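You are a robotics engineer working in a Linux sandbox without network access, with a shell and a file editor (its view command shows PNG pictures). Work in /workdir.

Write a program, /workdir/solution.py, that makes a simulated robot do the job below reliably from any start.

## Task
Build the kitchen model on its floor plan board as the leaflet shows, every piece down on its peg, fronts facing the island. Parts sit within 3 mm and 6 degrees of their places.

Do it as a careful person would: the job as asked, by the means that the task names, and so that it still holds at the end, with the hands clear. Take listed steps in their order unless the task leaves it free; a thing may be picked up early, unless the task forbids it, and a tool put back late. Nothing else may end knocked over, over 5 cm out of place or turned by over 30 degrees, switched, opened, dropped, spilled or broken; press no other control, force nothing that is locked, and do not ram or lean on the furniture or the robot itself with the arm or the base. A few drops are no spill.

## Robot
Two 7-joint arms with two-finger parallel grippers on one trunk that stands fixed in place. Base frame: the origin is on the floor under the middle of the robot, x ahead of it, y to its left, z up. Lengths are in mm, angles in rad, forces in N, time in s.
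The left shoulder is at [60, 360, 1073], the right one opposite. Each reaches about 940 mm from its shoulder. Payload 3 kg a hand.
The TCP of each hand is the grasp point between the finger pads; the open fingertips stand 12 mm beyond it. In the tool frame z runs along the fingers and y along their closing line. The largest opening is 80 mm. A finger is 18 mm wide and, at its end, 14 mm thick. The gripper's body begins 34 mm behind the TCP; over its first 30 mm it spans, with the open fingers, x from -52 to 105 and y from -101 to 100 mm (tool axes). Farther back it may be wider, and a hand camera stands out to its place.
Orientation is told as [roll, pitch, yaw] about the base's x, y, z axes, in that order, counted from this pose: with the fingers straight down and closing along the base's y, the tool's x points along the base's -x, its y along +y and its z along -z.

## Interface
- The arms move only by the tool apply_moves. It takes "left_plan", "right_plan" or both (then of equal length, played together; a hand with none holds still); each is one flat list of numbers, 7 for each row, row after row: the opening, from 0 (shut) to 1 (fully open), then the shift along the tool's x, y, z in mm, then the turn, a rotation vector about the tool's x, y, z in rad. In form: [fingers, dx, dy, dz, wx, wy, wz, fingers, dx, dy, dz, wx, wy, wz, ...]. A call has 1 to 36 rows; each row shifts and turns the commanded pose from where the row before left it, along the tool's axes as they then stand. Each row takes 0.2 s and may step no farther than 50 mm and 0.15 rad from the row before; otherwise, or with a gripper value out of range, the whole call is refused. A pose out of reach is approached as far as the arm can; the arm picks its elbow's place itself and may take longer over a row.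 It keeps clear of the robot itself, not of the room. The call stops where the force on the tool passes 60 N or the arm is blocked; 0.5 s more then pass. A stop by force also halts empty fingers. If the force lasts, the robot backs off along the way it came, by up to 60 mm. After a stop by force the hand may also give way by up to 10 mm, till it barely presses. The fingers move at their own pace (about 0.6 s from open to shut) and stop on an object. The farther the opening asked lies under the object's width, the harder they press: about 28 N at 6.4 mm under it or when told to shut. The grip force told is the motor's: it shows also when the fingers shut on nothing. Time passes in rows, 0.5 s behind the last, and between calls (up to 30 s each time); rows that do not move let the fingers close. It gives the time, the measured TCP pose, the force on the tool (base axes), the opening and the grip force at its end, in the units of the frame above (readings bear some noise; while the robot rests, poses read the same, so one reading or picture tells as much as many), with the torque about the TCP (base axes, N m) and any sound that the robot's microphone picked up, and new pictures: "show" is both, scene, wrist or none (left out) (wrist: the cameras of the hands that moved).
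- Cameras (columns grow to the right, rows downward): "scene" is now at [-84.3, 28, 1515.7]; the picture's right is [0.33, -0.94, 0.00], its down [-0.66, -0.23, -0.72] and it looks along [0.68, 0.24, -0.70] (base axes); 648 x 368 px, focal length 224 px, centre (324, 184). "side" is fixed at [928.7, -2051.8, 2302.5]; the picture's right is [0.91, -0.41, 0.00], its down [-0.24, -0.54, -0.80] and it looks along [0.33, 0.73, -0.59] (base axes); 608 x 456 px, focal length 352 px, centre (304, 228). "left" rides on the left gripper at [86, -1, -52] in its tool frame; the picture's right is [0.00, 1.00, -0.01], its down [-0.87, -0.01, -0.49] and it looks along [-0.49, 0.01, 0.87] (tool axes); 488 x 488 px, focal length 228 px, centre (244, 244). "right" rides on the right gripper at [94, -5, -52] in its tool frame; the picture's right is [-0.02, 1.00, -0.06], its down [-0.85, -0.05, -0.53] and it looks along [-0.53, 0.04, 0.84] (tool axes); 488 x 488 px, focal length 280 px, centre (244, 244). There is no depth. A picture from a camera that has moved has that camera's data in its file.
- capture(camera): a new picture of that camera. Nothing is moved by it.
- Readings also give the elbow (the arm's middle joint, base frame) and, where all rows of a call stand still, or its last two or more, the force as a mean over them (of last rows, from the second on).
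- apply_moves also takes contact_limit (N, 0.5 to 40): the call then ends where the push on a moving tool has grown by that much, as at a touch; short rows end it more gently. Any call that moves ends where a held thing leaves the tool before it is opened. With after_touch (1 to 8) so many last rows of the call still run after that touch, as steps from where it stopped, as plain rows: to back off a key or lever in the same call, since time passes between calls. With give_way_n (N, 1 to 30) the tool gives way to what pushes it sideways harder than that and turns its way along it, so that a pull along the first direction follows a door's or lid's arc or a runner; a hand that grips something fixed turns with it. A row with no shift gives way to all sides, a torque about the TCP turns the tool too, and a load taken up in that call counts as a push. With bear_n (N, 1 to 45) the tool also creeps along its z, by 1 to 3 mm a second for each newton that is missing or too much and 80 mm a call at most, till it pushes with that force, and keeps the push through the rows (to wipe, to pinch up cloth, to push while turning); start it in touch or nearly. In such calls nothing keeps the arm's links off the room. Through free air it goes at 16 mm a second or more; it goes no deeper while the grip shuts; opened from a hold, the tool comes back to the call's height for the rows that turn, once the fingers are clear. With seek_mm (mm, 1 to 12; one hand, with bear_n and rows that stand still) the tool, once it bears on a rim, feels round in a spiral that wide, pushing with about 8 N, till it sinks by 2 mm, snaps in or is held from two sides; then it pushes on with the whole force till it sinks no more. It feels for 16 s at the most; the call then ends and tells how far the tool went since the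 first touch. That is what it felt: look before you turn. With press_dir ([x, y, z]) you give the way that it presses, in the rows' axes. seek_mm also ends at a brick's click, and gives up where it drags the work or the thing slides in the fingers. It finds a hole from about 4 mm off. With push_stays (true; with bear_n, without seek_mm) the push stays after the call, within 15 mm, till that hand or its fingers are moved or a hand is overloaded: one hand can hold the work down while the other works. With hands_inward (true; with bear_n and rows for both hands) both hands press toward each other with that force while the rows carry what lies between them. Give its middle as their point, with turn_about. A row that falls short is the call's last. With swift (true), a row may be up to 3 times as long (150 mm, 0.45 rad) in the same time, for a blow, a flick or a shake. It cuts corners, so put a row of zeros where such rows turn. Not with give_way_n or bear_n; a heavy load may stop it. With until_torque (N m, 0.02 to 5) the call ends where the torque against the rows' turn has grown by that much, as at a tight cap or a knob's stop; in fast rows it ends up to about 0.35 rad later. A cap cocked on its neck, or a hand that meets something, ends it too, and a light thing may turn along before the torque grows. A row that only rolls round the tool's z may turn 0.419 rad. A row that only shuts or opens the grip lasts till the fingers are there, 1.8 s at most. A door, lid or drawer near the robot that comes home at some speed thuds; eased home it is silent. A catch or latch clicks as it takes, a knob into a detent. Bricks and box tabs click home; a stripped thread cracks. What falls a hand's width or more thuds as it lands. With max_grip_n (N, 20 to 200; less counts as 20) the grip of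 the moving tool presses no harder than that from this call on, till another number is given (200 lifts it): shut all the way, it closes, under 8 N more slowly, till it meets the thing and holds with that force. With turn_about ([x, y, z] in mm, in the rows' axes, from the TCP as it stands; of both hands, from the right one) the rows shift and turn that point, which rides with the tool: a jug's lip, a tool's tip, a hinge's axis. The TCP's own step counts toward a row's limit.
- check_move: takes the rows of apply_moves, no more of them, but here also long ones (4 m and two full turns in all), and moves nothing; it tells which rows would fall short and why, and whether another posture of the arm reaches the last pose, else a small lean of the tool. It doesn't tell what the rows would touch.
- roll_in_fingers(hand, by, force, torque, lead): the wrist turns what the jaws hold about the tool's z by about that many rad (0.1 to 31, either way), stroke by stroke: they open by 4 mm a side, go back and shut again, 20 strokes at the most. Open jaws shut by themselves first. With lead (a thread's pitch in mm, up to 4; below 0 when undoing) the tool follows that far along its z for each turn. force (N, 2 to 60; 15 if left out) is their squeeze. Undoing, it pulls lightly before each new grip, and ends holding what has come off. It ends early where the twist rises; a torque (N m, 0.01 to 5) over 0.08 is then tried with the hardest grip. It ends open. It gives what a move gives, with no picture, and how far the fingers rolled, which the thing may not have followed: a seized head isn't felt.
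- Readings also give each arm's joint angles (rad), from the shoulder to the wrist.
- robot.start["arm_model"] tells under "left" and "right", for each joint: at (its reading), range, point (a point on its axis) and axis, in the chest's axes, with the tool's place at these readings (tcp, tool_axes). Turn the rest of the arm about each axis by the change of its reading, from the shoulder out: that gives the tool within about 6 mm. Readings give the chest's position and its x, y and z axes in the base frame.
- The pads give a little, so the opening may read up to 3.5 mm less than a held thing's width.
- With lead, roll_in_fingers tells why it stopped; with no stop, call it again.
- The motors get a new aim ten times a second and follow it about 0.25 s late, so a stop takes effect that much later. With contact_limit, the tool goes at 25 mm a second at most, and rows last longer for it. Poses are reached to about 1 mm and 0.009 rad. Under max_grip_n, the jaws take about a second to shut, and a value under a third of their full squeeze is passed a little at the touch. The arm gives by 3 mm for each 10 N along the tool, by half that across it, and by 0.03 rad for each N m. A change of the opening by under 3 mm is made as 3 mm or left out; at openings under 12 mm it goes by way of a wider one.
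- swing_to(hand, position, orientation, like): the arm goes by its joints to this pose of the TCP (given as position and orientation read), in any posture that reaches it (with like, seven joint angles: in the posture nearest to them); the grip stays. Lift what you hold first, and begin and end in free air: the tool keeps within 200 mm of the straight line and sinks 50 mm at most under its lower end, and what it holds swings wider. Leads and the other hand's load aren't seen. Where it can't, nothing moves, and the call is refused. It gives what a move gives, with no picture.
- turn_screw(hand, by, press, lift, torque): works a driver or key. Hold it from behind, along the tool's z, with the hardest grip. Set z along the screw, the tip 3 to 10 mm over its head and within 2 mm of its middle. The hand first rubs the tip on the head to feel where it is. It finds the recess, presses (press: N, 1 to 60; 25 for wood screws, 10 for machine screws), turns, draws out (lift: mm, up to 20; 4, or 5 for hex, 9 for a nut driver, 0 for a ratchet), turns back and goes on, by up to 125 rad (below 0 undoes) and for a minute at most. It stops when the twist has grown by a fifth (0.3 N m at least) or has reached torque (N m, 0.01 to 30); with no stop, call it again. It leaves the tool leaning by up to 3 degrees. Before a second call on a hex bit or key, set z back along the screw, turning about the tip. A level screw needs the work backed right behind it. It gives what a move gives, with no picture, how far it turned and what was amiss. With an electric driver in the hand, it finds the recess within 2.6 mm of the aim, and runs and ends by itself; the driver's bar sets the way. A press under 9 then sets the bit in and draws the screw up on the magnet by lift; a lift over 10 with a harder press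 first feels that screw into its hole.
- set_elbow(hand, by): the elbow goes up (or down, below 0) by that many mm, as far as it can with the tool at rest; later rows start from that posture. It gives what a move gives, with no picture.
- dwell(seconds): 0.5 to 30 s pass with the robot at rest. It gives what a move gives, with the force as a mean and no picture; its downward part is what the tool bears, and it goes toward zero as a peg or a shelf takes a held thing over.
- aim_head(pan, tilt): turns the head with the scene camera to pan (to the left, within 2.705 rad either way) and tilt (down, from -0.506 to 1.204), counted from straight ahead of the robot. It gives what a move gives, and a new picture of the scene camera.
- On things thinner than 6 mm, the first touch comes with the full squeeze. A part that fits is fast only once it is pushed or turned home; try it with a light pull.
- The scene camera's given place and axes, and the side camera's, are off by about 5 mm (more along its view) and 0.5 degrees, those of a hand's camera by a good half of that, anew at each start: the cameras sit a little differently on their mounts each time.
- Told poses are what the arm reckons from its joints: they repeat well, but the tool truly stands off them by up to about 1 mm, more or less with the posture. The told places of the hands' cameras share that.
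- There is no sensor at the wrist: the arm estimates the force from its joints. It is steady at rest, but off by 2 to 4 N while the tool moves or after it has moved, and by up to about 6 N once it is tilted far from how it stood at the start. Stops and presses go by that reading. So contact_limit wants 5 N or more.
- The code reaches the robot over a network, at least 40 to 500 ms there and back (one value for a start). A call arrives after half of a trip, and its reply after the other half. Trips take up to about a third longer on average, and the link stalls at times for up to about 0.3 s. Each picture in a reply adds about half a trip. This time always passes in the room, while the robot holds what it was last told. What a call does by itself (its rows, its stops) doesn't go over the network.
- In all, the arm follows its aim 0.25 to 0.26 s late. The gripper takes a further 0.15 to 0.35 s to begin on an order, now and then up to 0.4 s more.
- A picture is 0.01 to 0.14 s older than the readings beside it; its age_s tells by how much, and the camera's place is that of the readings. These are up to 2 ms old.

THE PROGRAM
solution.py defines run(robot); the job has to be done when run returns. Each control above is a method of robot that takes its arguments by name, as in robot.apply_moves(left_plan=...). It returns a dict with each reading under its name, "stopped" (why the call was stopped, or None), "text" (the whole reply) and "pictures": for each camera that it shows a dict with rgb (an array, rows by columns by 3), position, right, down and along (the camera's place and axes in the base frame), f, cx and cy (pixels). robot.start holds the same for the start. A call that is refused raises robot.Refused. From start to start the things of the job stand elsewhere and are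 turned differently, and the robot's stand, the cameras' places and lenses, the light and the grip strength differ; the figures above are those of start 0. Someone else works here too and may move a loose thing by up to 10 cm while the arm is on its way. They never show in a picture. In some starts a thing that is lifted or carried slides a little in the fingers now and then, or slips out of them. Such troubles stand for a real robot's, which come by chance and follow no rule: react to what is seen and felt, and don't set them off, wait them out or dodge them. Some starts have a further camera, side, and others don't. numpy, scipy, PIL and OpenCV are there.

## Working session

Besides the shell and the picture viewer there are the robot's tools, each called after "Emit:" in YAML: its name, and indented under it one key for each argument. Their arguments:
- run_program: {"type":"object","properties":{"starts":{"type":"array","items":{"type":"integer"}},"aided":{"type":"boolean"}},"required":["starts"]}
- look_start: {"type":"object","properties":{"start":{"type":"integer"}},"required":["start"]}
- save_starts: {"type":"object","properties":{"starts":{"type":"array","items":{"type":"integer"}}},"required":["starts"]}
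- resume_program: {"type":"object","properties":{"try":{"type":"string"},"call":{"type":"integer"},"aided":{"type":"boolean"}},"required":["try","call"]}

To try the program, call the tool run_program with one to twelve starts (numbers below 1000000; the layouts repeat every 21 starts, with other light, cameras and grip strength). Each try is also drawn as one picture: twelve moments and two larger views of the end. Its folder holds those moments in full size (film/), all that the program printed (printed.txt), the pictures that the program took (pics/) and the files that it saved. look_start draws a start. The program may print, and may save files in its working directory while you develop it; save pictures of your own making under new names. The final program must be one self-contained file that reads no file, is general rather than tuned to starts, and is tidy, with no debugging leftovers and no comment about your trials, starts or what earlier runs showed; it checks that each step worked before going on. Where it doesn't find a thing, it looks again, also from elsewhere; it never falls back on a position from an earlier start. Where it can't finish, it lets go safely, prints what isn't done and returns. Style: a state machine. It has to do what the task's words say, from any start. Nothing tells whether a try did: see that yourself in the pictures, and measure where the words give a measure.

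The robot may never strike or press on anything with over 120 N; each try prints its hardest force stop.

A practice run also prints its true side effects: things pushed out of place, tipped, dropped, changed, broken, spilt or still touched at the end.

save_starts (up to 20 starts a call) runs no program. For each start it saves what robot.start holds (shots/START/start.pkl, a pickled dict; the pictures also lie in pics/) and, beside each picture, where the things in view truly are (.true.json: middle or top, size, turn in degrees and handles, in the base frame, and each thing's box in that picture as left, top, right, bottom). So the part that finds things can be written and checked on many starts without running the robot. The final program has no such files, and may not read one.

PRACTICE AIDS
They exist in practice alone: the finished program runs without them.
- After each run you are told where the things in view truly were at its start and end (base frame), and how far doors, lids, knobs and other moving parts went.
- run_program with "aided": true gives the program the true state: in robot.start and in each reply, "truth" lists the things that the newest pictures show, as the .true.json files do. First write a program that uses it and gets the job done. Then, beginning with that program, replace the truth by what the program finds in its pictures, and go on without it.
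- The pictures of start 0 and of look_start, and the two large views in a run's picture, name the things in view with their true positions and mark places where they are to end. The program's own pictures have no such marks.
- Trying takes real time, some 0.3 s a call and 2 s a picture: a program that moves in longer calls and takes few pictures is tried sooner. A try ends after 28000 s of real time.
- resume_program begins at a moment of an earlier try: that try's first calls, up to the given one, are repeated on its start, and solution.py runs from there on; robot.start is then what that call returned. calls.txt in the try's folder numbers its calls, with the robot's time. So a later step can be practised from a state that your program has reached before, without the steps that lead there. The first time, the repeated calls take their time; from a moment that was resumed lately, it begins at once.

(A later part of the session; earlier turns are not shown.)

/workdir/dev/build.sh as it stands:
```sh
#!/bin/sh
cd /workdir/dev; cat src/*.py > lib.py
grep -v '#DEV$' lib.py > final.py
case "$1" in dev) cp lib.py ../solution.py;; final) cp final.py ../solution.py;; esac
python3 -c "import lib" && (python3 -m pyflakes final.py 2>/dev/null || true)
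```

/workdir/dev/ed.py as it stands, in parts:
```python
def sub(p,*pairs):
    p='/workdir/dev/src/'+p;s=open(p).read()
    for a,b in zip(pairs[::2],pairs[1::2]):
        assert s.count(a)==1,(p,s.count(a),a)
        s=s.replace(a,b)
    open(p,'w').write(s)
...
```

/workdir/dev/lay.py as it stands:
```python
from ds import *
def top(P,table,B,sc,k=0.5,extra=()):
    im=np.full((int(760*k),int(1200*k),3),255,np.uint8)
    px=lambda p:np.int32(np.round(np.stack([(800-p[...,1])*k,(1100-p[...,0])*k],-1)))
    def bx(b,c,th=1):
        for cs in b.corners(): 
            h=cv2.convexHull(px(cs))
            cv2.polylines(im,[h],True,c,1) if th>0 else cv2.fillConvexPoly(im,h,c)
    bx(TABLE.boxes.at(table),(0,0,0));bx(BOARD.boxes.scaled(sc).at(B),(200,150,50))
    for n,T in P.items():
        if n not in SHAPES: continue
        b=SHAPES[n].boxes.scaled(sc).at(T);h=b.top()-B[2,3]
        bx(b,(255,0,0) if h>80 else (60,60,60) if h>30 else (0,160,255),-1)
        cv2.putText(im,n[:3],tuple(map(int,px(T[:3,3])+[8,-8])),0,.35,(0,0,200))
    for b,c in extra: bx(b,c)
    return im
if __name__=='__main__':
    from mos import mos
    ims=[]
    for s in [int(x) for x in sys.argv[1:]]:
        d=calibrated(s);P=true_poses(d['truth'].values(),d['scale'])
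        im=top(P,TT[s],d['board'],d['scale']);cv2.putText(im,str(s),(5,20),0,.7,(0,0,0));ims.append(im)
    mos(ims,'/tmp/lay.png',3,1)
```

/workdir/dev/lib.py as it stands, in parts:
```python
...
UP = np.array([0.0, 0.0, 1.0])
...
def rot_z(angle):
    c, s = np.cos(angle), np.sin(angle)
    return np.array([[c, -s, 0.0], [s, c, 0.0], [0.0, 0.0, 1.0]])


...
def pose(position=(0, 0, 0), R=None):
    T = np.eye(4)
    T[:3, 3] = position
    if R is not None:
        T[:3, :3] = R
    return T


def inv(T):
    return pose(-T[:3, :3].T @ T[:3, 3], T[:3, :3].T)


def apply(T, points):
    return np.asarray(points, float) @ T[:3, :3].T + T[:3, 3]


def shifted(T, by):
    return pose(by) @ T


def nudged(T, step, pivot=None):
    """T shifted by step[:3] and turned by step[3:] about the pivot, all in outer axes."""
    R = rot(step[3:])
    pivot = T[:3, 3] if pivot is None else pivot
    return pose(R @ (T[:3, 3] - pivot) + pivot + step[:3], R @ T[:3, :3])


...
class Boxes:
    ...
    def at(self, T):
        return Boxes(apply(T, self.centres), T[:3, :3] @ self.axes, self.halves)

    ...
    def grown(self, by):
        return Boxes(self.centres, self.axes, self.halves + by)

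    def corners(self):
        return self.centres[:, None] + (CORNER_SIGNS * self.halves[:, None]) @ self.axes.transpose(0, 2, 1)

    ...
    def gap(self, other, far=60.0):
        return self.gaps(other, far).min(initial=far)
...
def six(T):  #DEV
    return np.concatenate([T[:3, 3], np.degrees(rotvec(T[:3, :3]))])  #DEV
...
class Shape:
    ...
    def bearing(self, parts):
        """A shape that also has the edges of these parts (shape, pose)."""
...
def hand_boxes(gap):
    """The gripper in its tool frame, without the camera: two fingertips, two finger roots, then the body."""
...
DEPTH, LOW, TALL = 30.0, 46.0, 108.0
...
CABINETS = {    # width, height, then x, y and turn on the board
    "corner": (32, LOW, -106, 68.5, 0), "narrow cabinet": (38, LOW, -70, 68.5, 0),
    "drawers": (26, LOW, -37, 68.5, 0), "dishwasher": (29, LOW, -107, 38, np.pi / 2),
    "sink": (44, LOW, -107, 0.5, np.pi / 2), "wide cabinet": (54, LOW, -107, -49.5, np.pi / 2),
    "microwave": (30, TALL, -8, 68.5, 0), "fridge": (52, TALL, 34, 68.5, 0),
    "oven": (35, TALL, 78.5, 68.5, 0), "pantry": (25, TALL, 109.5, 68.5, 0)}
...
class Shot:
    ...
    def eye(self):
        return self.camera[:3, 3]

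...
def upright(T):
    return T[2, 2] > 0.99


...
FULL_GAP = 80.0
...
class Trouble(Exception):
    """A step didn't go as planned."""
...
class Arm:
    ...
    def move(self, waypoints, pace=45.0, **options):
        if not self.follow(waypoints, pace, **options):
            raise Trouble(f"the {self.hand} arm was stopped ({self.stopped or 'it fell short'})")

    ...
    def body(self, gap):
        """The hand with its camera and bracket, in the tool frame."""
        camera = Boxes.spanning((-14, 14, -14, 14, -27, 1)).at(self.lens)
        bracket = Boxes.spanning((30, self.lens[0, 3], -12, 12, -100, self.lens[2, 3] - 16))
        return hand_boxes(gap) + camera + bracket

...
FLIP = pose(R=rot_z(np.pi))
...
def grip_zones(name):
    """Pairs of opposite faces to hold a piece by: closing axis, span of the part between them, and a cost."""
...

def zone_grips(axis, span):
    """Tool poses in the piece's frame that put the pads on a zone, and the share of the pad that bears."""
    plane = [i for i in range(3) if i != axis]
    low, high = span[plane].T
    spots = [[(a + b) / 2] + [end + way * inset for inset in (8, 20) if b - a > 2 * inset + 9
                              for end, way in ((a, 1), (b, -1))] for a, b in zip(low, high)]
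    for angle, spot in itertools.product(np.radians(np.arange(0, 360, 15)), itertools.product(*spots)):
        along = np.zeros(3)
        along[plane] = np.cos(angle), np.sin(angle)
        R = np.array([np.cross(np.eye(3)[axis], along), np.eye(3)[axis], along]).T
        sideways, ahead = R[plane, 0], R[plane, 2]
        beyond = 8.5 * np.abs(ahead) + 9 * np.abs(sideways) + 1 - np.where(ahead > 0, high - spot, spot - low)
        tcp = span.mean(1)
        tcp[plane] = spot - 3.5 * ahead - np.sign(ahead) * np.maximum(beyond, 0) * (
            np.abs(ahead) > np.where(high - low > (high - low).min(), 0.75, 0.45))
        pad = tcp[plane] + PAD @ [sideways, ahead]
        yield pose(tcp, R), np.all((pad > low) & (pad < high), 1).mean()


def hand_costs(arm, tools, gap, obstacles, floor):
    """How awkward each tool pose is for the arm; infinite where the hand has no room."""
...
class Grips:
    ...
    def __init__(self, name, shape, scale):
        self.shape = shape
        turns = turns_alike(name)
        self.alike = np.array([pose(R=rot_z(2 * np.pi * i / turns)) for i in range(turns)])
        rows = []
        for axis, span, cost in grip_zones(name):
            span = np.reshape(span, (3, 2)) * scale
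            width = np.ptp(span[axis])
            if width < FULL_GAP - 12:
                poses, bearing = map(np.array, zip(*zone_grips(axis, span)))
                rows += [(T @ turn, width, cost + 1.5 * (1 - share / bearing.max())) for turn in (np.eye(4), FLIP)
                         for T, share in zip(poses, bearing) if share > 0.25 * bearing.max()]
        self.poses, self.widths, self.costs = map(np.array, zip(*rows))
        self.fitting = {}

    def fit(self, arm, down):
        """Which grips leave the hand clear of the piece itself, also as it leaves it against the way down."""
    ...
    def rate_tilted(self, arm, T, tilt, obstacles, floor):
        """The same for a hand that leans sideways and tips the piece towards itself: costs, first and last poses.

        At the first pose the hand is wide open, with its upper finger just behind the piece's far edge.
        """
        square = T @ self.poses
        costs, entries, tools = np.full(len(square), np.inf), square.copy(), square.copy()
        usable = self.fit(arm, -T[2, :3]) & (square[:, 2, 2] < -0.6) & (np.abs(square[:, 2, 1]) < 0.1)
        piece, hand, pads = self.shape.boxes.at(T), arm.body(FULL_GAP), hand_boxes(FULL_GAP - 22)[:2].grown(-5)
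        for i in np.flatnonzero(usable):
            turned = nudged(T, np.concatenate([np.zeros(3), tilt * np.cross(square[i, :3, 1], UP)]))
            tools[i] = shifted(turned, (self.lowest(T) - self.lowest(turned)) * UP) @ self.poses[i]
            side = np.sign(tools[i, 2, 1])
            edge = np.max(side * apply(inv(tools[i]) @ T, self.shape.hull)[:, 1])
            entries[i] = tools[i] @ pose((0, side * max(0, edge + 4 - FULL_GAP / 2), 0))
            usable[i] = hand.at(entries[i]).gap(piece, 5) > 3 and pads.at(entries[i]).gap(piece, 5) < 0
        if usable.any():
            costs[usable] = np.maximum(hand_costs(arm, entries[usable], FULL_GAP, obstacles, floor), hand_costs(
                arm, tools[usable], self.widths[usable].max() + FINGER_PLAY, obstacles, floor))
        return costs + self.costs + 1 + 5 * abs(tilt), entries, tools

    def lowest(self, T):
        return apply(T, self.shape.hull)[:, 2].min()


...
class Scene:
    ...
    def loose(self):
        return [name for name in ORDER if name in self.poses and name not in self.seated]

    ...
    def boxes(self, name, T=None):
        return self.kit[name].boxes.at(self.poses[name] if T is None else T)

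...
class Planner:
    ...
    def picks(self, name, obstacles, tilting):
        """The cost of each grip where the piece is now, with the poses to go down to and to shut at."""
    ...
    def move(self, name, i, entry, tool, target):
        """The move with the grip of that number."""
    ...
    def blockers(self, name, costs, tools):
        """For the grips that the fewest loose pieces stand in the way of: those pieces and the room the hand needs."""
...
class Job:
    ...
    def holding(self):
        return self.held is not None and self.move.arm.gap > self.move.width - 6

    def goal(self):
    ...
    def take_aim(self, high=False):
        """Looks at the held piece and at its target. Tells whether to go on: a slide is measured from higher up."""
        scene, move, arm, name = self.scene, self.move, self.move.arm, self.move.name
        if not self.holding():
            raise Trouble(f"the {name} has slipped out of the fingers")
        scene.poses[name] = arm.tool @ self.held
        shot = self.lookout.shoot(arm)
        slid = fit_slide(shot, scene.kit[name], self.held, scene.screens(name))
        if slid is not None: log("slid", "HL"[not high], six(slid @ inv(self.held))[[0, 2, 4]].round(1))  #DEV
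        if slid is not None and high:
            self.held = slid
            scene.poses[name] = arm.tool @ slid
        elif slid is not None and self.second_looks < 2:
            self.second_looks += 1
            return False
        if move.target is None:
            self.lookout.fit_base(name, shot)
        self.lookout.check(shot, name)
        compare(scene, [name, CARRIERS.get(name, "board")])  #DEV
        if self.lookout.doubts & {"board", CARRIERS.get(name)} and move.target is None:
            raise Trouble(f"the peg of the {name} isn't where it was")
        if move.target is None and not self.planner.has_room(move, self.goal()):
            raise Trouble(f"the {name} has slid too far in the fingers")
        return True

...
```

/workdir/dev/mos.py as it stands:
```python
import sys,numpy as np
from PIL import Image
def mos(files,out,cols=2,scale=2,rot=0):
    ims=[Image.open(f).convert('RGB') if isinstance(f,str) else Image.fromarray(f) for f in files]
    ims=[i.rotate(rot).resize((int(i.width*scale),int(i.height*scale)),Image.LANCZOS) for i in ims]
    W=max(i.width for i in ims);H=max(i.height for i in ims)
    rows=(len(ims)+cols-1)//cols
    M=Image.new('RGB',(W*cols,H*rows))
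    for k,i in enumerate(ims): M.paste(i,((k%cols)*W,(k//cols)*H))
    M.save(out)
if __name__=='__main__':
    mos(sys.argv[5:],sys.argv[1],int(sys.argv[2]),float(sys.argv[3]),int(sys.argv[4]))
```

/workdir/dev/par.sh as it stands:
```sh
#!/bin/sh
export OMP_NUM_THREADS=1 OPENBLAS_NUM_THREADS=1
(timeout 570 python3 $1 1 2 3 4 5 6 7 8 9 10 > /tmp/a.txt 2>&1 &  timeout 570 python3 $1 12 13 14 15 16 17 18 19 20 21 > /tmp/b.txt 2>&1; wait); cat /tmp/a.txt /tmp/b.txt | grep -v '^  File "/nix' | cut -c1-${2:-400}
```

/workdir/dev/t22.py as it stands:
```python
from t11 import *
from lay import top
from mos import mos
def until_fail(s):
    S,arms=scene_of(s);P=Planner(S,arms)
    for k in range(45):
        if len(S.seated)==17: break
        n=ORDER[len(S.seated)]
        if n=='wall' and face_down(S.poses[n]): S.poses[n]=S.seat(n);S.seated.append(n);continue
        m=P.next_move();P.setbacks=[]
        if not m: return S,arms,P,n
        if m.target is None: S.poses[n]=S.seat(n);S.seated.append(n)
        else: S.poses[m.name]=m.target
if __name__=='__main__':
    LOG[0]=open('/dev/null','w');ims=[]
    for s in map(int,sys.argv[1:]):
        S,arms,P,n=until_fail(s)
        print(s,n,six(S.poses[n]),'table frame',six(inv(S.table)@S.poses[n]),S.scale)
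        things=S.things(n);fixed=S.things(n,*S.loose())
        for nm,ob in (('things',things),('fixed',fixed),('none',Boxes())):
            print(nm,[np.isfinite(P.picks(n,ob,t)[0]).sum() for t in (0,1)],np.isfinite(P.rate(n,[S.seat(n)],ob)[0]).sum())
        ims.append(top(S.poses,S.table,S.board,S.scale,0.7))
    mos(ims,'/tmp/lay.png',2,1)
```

View /tmp/lay.png

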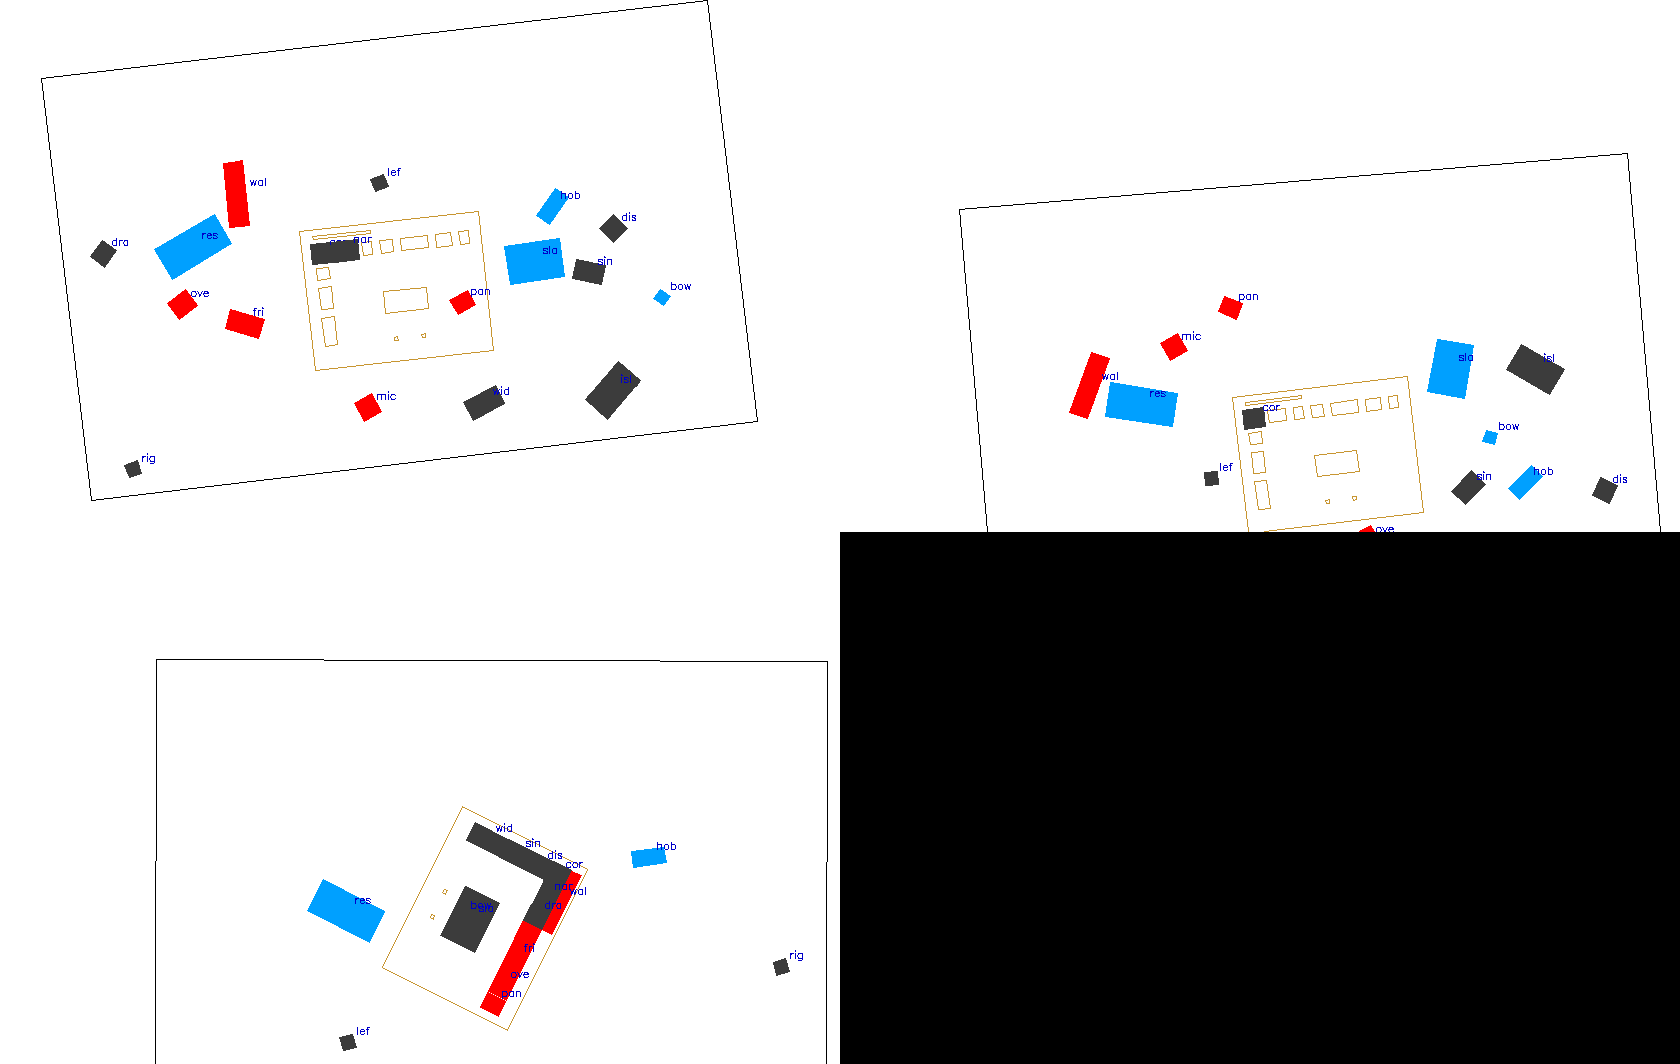

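```bash
cd /workdir/dev; cat > a.py <<'E'
from t22 import *
LOG[0]=open('/dev/null','w')
for s in (2,4):
    S,arms,P,n=until_fail(s);G=P.grips[n];T=S.poses[n]
    things=S.things(n);fixed=S.things(n,*S.loose())
    for arm in arms:
      for tilt in (-.6,-.4,-.2,.2,.4,.6):
        square = T @ G.poses
        entries, tools = square.copy(), square.copy()
        usable = G.fit(arm, -T[2, :3]) & (square[:, 2, 2] < -0.6) & (np.abs(square[:, 2, 1]) < 0.1)
        piece, hand, pads = G.shape.boxes.at(T), arm.body(FULL_GAP), hand_boxes(FULL_GAP - 22)[:2].grown(-5)
        a=usable.copy();b=usable.copy()
        for i in np.flatnonzero(usable):
            turned = nudged(T, np.concatenate([np.zeros(3), tilt * np.cross(square[i, :3, 1], UP)]))
            tools[i] = shifted(turned, (G.lowest(T) - G.lowest(turned)) * UP) @ G.poses[i]
            side = np.sign(tools[i, 2, 1])
            edge = np.max(side * apply(inv(tools[i]) @ T, G.shape.hull)[:, 1])
            entries[i] = tools[i] @ pose((0, side * max(0, edge + 4 - FULL_GAP / 2), 0))
            a[i] = hand.at(entries[i]).gap(piece, 5) > 3; b[i]= pads.at(entries[i]).gap(piece, 5) < 0
        u=usable
        r=[]
        for ob in (things,fixed):
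            c1=np.isfinite(hand_costs(arm, entries[u], FULL_GAP, ob, S.floor));c2=np.isfinite(hand_costs(arm,tools[u],G.widths[u].max()+7,ob,S.floor));c3=np.isfinite(hand_costs(arm, entries[u], 56, ob, S.floor))
            r+=[(c1.sum(),c2.sum(),c3.sum(),(c2&a[u]).sum(),(c2&b[u]).sum())]
        print(s,arm.hand,tilt,u.sum(),a.sum(),b.sum(),np.array(r).tolist())
E
python3 a.py
```

```text
2 left -0.6 152 152 0 [[0, 0, 0, 0, 0], [0, 1, 1, 1, 0]]
2 left -0.4 152 152 0 [[1, 1, 1, 1, 0], [3, 4, 3, 4, 0]]
2 left -0.2 152 152 0 [[0, 0, 0, 0, 0], [2, 2, 2, 2, 0]]
2 left 0.2 152 152 0 [[0, 0, 0, 0, 0], [0, 0, 0, 0, 0]]
2 left 0.4 152 152 0 [[0, 0, 0, 0, 0], [6, 7, 6, 7, 0]]
2 left 0.6 152 152 0 [[0, 0, 0, 0, 0], [0, 4, 4, 4, 0]]
2 right -0.6 152 152 0 [[0, 0, 0, 0, 0], [0, 0, 0, 0, 0]]
2 right -0.4 152 152 0 [[0, 0, 0, 0, 0], [0, 0, 0, 0, 0]]
2 right -0.2 152 152 0 [[0, 0, 0, 0, 0], [0, 0, 0, 0, 0]]
2 right 0.2 152 152 0 [[0, 0, 0, 0, 0], [0, 0, 0, 0, 0]]
2 right 0.4 152 152 0 [[0, 0, 0, 0, 0], [0, 0, 0, 0, 0]]
2 right 0.6 152 152 0 [[0, 0, 0, 0, 0], [0, 0, 0, 0, 0]]
4 left -0.6 216 216 0 [[0, 0, 0, 0, 0], [0, 0, 0, 0, 0]]
4 left -0.4 216 216 0 [[0, 0, 0, 0, 0], [0, 0, 0, 0, 0]]
4 left -0.2 216 216 0 [[0, 0, 0, 0, 0], [0, 0, 0, 0, 0]]
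4 left 0.2 216 216 0 [[0, 0, 0, 0, 0], [6, 6, 6, 6, 0]]
4 left 0.4 216 216 0 [[0, 0, 0, 0, 0], [0, 0, 0, 0, 0]]
4 left 0.6 216 216 0 [[0, 0, 0, 0, 0], [0, 0, 0, 0, 0]]
4 right -0.6 216 216 0 [[0, 0, 0, 0, 0], [0, 0, 0, 0, 0]]
4 right -0.4 216 216 0 [[0, 0, 0, 0, 0], [0, 0, 0, 0, 0]]
4 right -0.2 216 216 0 [[0, 0, 0, 0, 0], [0, 0, 0, 0, 0]]
4 right 0.2 216 216 0 [[0, 0, 0, 0, 0], [0, 0, 0, 0, 0]]
4 right 0.4 216 216 0 [[0, 0, 0, 0, 0], [0, 0, 0, 0, 0]]
4 right 0.6 216 216 0 [[0, 0, 0, 0, 0], [0, 0, 0, 0, 0]]
```

```bash
cd /workdir/dev; cat > a.py <<'E'
from ed import *
sub('50_grips','''            edge = np.max(side * apply(inv(tools[i]) @ T, self.shape.hull)[:, 1])
            entries[i] = tools[i] @ pose((0, side * max(0, edge + 4 - FULL_GAP / 2), 0))
            usable[i] = hand.at(entries[i]).gap(piece, 5) > 3 and pads.at(entries[i]).gap(piece, 5) < 0
''','''            beyond = np.max(side * apply(inv(tools[i]) @ T, self.shape.hull)[:, 1]) + 4 - FULL_GAP / 2
            entries[i] = tools[i] @ pose((0, side * max(0, beyond), 0))
            usable[i] = (hand.at(entries[i]).gap(piece, 5) > 3
                         and pads.at(tools[i] @ pose((0, side * beyond, 0))).gap(piece, 5) < 0)
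''')
E
cat ed.py; python3 a.py; sh build.sh; export OMP_NUM_THREADS=1; (python3 t11.py 2 10 & python3 t11.py 4 18; wait); grep "^move" /tmp/t11_2.log | head -7 | cut -c1-200;  grep "^move" /tmp/t11_4.log | head -7 | cut -c1-200
```

```text
def sub(p,*pairs):
    p='/workdir/dev/src/'+p;s=open(p).read()
    for a,b in zip(pairs[::2],pairs[1::2]):
        assert s.count(a)==1,(p,s.count(a),a)
        s=s.replace(a,b)
    open(p,'w').write(s)
def cut(p,a,b,new):
    """replace from marker a up to (not incl.) marker b (None = end)"""
    p='/workdir/dev/src/'+p;s=open(p).read();assert s.count(a)==1,(p,s.count(a),a)
    i=s.index(a);j=len(s) if b is None else s.index(b,i+1)
    open(p,'w').write(s[:i]+new+s[j:])
2 21 8 micr<nar pant<nar DRAWERS!! left<wal hob
10 18 6 draw wall~
4 21 17 oven<nar frid<nar micr<nar NARROW CABINET!! slab
18 22 8 micr<cor draw wall~ oven pant hob
move corner left tool [622.   -16.   758.36] [ 0. -0. -1.] 30.408 47.408 grip [ 0.    0.   25.36] to [738.69 341.07 744.4 ] True 0.0
move microwave left tool [484.   553.   819.13] [-0. -0. -1.] 28.507 45.507 grip [ 0.    0.   86.13] to [518.61 274.67 733.  ] False 0.0
move pantry left tool [612.   531.   819.13] [ 0.  0. -1.] 28.507 43.238 grip [ 0.    0.   86.13] to [668.91 139.81 744.4 ] False 0.0
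move narrow cabinet left tool [540.23 604.43 771.74] [ 0.22  0.45 -0.87] 28.507 45.507 grip [ 1.75  0.   38.74] to [742.45 307.07 744.4 ] True 0.0
move dishwasher left tool [773.36 -75.36 772.09] [ 0.18 -0.18 -0.97] 28.507 45.507 grip [-0.91  0.   39.09] to [709.78 338.83 744.4 ] True 0.0
move sink left tool [709.32 -53.62 772.21] [ 0.  0. -1.] 28.507 45.507 grip [12.91  0.   39.21] to [674.36 334.91 744.4 ] True 0.0
move wide cabinet left tool [521.52 115.54 771.74] [ 0.23 -0.44 -0.87] 28.507 45.507 grip [-7.41  0.   38.74] to [627.14 329.68 744.4 ] True 0.0
move corner left tool [286.   150.   762.94] [ 0. -0. -1.] 29.823 46.823 grip [ 0.    0.   24.94] to [502.88 209.28 749.18] True 0.0
move oven right tool [251.64 438.29 821.13] [-0.55  0.44 -0.71] 27.959 44.959 grip [ 0.46  0.   83.13] to [328.75  46.52 738.  ] False 0.0
move fridge right tool [344.   302.   822.15] [ 0.  0. -1.] 48.463 65.463 grip [ 0.    0.   84.15] to [283.53 124.49 738.  ] False 0.0
move microwave left tool [451.   414.   822.15] [-0.  0. -1.] 27.959 44.959 grip [ 0.    0.   84.15] to [604.69 323.98 738.  ] False 0.0
move drawers left tool [257.77 503.5  775.35] [-0.53  0.47 -0.71] 27.959 44.959 grip [ 3.73  0.   37.35] to [510.53 145.43 749.18] True 0.0
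move dishwasher right tool [ 397.76 -297.04  762.94] [-0. -0. -1.] 27.959 44.959 grip [-5.51  0.   24.94] to [474.54 206.82 749.18] True 0.0
move sink left tool [404.   -97.   762.94] [-0.  0. -1.] 27.959 44.959 grip [ 0.    0.   24.94] to [439.84 202.66 749.18] True 0.0Traceback (most recent call last):
  File "/workdir/dev/a.py", line 2, in <module>
    sub('50_grips','''            edge = np.max(side * apply(inv(tools[i]) @ T, self.shape.hull)[:, 1])
    ~~~^^^^^^^^^^^^^^^^^^^^^^^^^^^^^^^^^^^^^^^^^^^^^^^^^^^^^^^^^^^^^^^^^^^^^^^^^^^^^^^^^^^^^^^^^^^^^^^^
                entries[i] = tools[i] @ pose((0, side * max(0, edge + 4 - FULL_GAP / 2), 0))
                ^^^^^^^^^^^^^^^^^^^^^^^^^^^^^^^^^^^^^^^^^^^^^^^^^^^^^^^^^^^^^^^^^^^^^^^^^^^^
    ...<4 lines>...
                             and pads.at(tools[i] @ pose((0, side * beyond, 0))).gap(piece, 5) < 0)
                             ^^^^^^^^^^^^^^^^^^^^^^^^^^^^^^^^^^^^^^^^^^^^^^^^^^^^^^^^^^^^^^^^^^^^^^
    ''')
    ^^^^
  File "/workdir/dev/ed.py", line 2, in sub
    p='/workdir/dev/src/'+p;s=open(p).read()
                              ~~~~^^^
FileNotFoundError: [Errno 2] No such file or directory: '/workdir/dev/src/50_grips'
```

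```bash
cd /workdir/dev; sed -i "s#p='/workdir/dev/src/'+p;#p='/workdir/dev/src/'+p.replace('.py','')+'.py';#" ed.py; python3 a.py; sh build.sh; export OMP_NUM_THREADS=1; (python3 t11.py 2 10 & python3 t11.py 4 18; wait); grep "^move" /tmp/t11_2.log | head -7 | cut -c1-200;  grep "^move" /tmp/t11_4.log | head -8 | cut -c1-200
```

```text
2 23 10 micr<nar pant<nar oven<dra draw left<wal hob
10 18 6 draw wall~
4 21 21 oven<nar frid<nar micr<nar NARROW CABINET!! slab
18 22 8 micr<cor draw wall~ oven pant hob
move corner left tool [622.   -16.   758.36] [ 0. -0. -1.] 30.408 47.408 grip [ 0.    0.   25.36] to [738.69 341.07 744.4 ] True 0.0
move microwave left tool [484.   553.   819.13] [-0. -0. -1.] 28.507 45.507 grip [ 0.    0.   86.13] to [518.61 274.67 733.  ] False 0.0
move pantry left tool [612.   531.   819.13] [ 0.  0. -1.] 28.507 43.238 grip [ 0.    0.   86.13] to [668.91 139.81 744.4 ] False 0.0
move narrow cabinet left tool [540.23 604.43 771.74] [ 0.22  0.45 -0.87] 28.507 45.507 grip [ 1.75  0.   38.74] to [742.45 307.07 744.4 ] True 0.0
move oven left tool [666.   540.   819.13] [-0.  0. -1.] 28.507 45.507 grip [ 0.    0.   86.13] to [561.1  568.45 733.  ] False 0.0
move drawers left tool [734.84 636.48 773.82] [ 0.01  0.46 -0.89] 24.706 80.0 grip [ 0.    7.16 39.09] to [511.2  453.75 733.  ] False 0.4
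move drawers left tool [511.2  453.75 772.21] [ 0. -0. -1.] 28.507 45.507 grip [ 0.    0.   39.21] to [745.9 275.9 744.4] True 0.0
move corner left tool [286.   150.   762.94] [ 0. -0. -1.] 29.823 46.823 grip [ 0.    0.   24.94] to [502.88 209.28 749.18] True 0.0
move oven right tool [251.64 438.29 821.13] [-0.55  0.44 -0.71] 27.959 44.959 grip [ 0.46  0.   83.13] to [328.75  46.52 738.  ] False 0.0
move fridge right tool [344.   302.   822.15] [ 0.  0. -1.] 48.463 65.463 grip [ 0.    0.   84.15] to [283.53 124.49 738.  ] False 0.0
move microwave left tool [451.   414.   822.15] [-0.  0. -1.] 27.959 44.959 grip [ 0.    0.   84.15] to [604.69 323.98 738.  ] False 0.0
move drawers left tool [257.77 503.5  775.35] [-0.53  0.47 -0.71] 27.959 44.959 grip [ 3.73  0.   37.35] to [510.53 145.43 749.18] True 0.0
move dishwasher right tool [ 397.76 -297.04  762.94] [-0. -0. -1.] 27.959 44.959 grip [-5.51  0.   24.94] to [474.54 206.82 749.18] True 0.0
move sink left tool [404.   -97.   762.94] [-0.  0. -1.] 27.959 44.959 grip [ 0.    0.   24.94] to [439.84 202.66 749.18] True 0.0
move wide cabinet right tool [285.31 282.15 776.25] [-0.09  0.24 -0.97] 27.959 44.959 grip [ 0.91  0.   38.25] to [393.57 197.12 749.18] True 0.0
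```

```bash
cd /workdir/dev; cat > a.py <<'E'
from t22 import *
LOG[0]=open('/dev/null','w')
S,arms,P,n=until_fail(4)
for m in S.poses: print(m,six(inv(S.table)@S.poses[m])[[0,1,5]].round(0))
print(S.boxes(n).gap(S.boxes('drawers')))
fixed=S.things(n,*S.loose())
for t in (0,1): print([b[0] for b in P.blockers(n,*P.picks(n,fixed,t)[:2])])
for t in (0,1): print([b[0] for b in P.blockers('drawers',*P.picks('drawers',fixed,t)[:2])],np.isfinite(P.picks('drawers',S.things('drawers'),t)[0]).sum())
E
python3 a.py
```

```text
board [-90. -16. -88.]
microwave [ 82. 191. -65.]
fridge [-255.   19. -125.]
oven [-217.  -63. -155.]
pantry [131. 105. -27.]
wall [ 35. 309. 155.]
island [   7. -322.   55.]
corner [-29.  85. -88.]
narrow cabinet [-216.  436.  118.]
drawers [-251.  402.  -47.]
dishwasher [-174. -406.   61.]
sink [-154. -212.  -49.]
wide cabinet [-240.  177.  -75.]
slab [  18. -201.  165.]
hob [-154. -294.  130.]
bowl [ -84. -249.   69.]
left stool [-110.  152.    0.]
right stool [-268.  -79.    0.]
rest [  4. 244.  76.]
16.8423572012739
[('drawers',)]
[('drawers',)]
[('narrow cabinet',)] 0
[('narrow cabinet',)] 0
```

```bash
cd /workdir/dev; cat > a.py <<'E'
from ed import *
sub('50_grips','''def zone_grips(axis, span):''','''def turned_zones(name):
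    """Each grip zone with its turn about the upright. At a pinch, a cabinet can be held across its corners."""
    zones = [(zone, np.eye(4)) for zone in grip_zones(name)]
    if name in CABINETS:
        width, height = CABINETS[name][:2]
        half = np.hypot(width, DEPTH) / 2
        zones += [((0, (-half, half, -9, 9, height - 24, height), 5), pose(R=rot_z(np.arctan2(side * DEPTH, width))))
                  for side in (-1, 1)]
    return zones


def zone_grips(axis, span):''',
'for axis, span, cost in grip_zones(name):','for (axis, span, cost), turn in turned_zones(name):',
'''[(T @ turn, width, cost + 1.5 * (1 - share / bearing.max())) for turn in (np.eye(4), FLIP)''',
'''[(turn @ T @ flip, width, cost + 1.5 * (1 - share / bearing.max())) for flip in (np.eye(4), FLIP)''')
sub('70_job','''        return self.held is not None and self.move.arm.gap > self.move.width - 6
''','''        return self.held is not None and self.move.arm.gap > 2.5

    def check_hold(self):
        if self.move.arm.gap < self.move.width - 6:
            self.move.width = self.move.arm.gap
            self.unproven.add(self.move.name)
            raise Trouble(f"the {self.move.name} has slipped " + ("in" if self.holding() else "out of") + " the fingers")
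''','''        if not self.holding():
            raise Trouble(f"the {name} has slipped out of the fingers")
''','''        self.check_hold()
''','''        if not self.holding():
            raise Trouble(f"the {self.move.name} has slipped out of the fingers")
''','''        self.check_hold()
''')
E
python3 a.py; sh build.sh; sh par.sh t11.py 150
```

```text
1 22 15 corn dish oven<sin wide frid
2 22 8 micr<nar pant<nar draw left<wal hob
3 21 11 frid<cor narr sink oven
4 21 22 oven<nar frid<nar micr<nar NARROW CABINET!! slab
5 22 6 dish micr oven slab<pan hob
6 20 13 draw micr slab
7 19 7 narr x sink
8 19 5 draw hob
9 22 13 narr dish bowl<wal frid oven
10 18 7 draw wall~
12 21 13 narr draw sink oven x
13 19 7 pant<cor sink HOB!!
14 21 7 oven<cor narr micr pant
15 21 9 narr draw wide slab
16 20 8 narr draw dish
17 18 6 pant
18 22 8 micr<cor draw wall~ oven pant hob
19 23 9 corn oven<nar draw sink micr<wid pant
20 18 7 frid
21 22 8 sink micr frid oven pant
```

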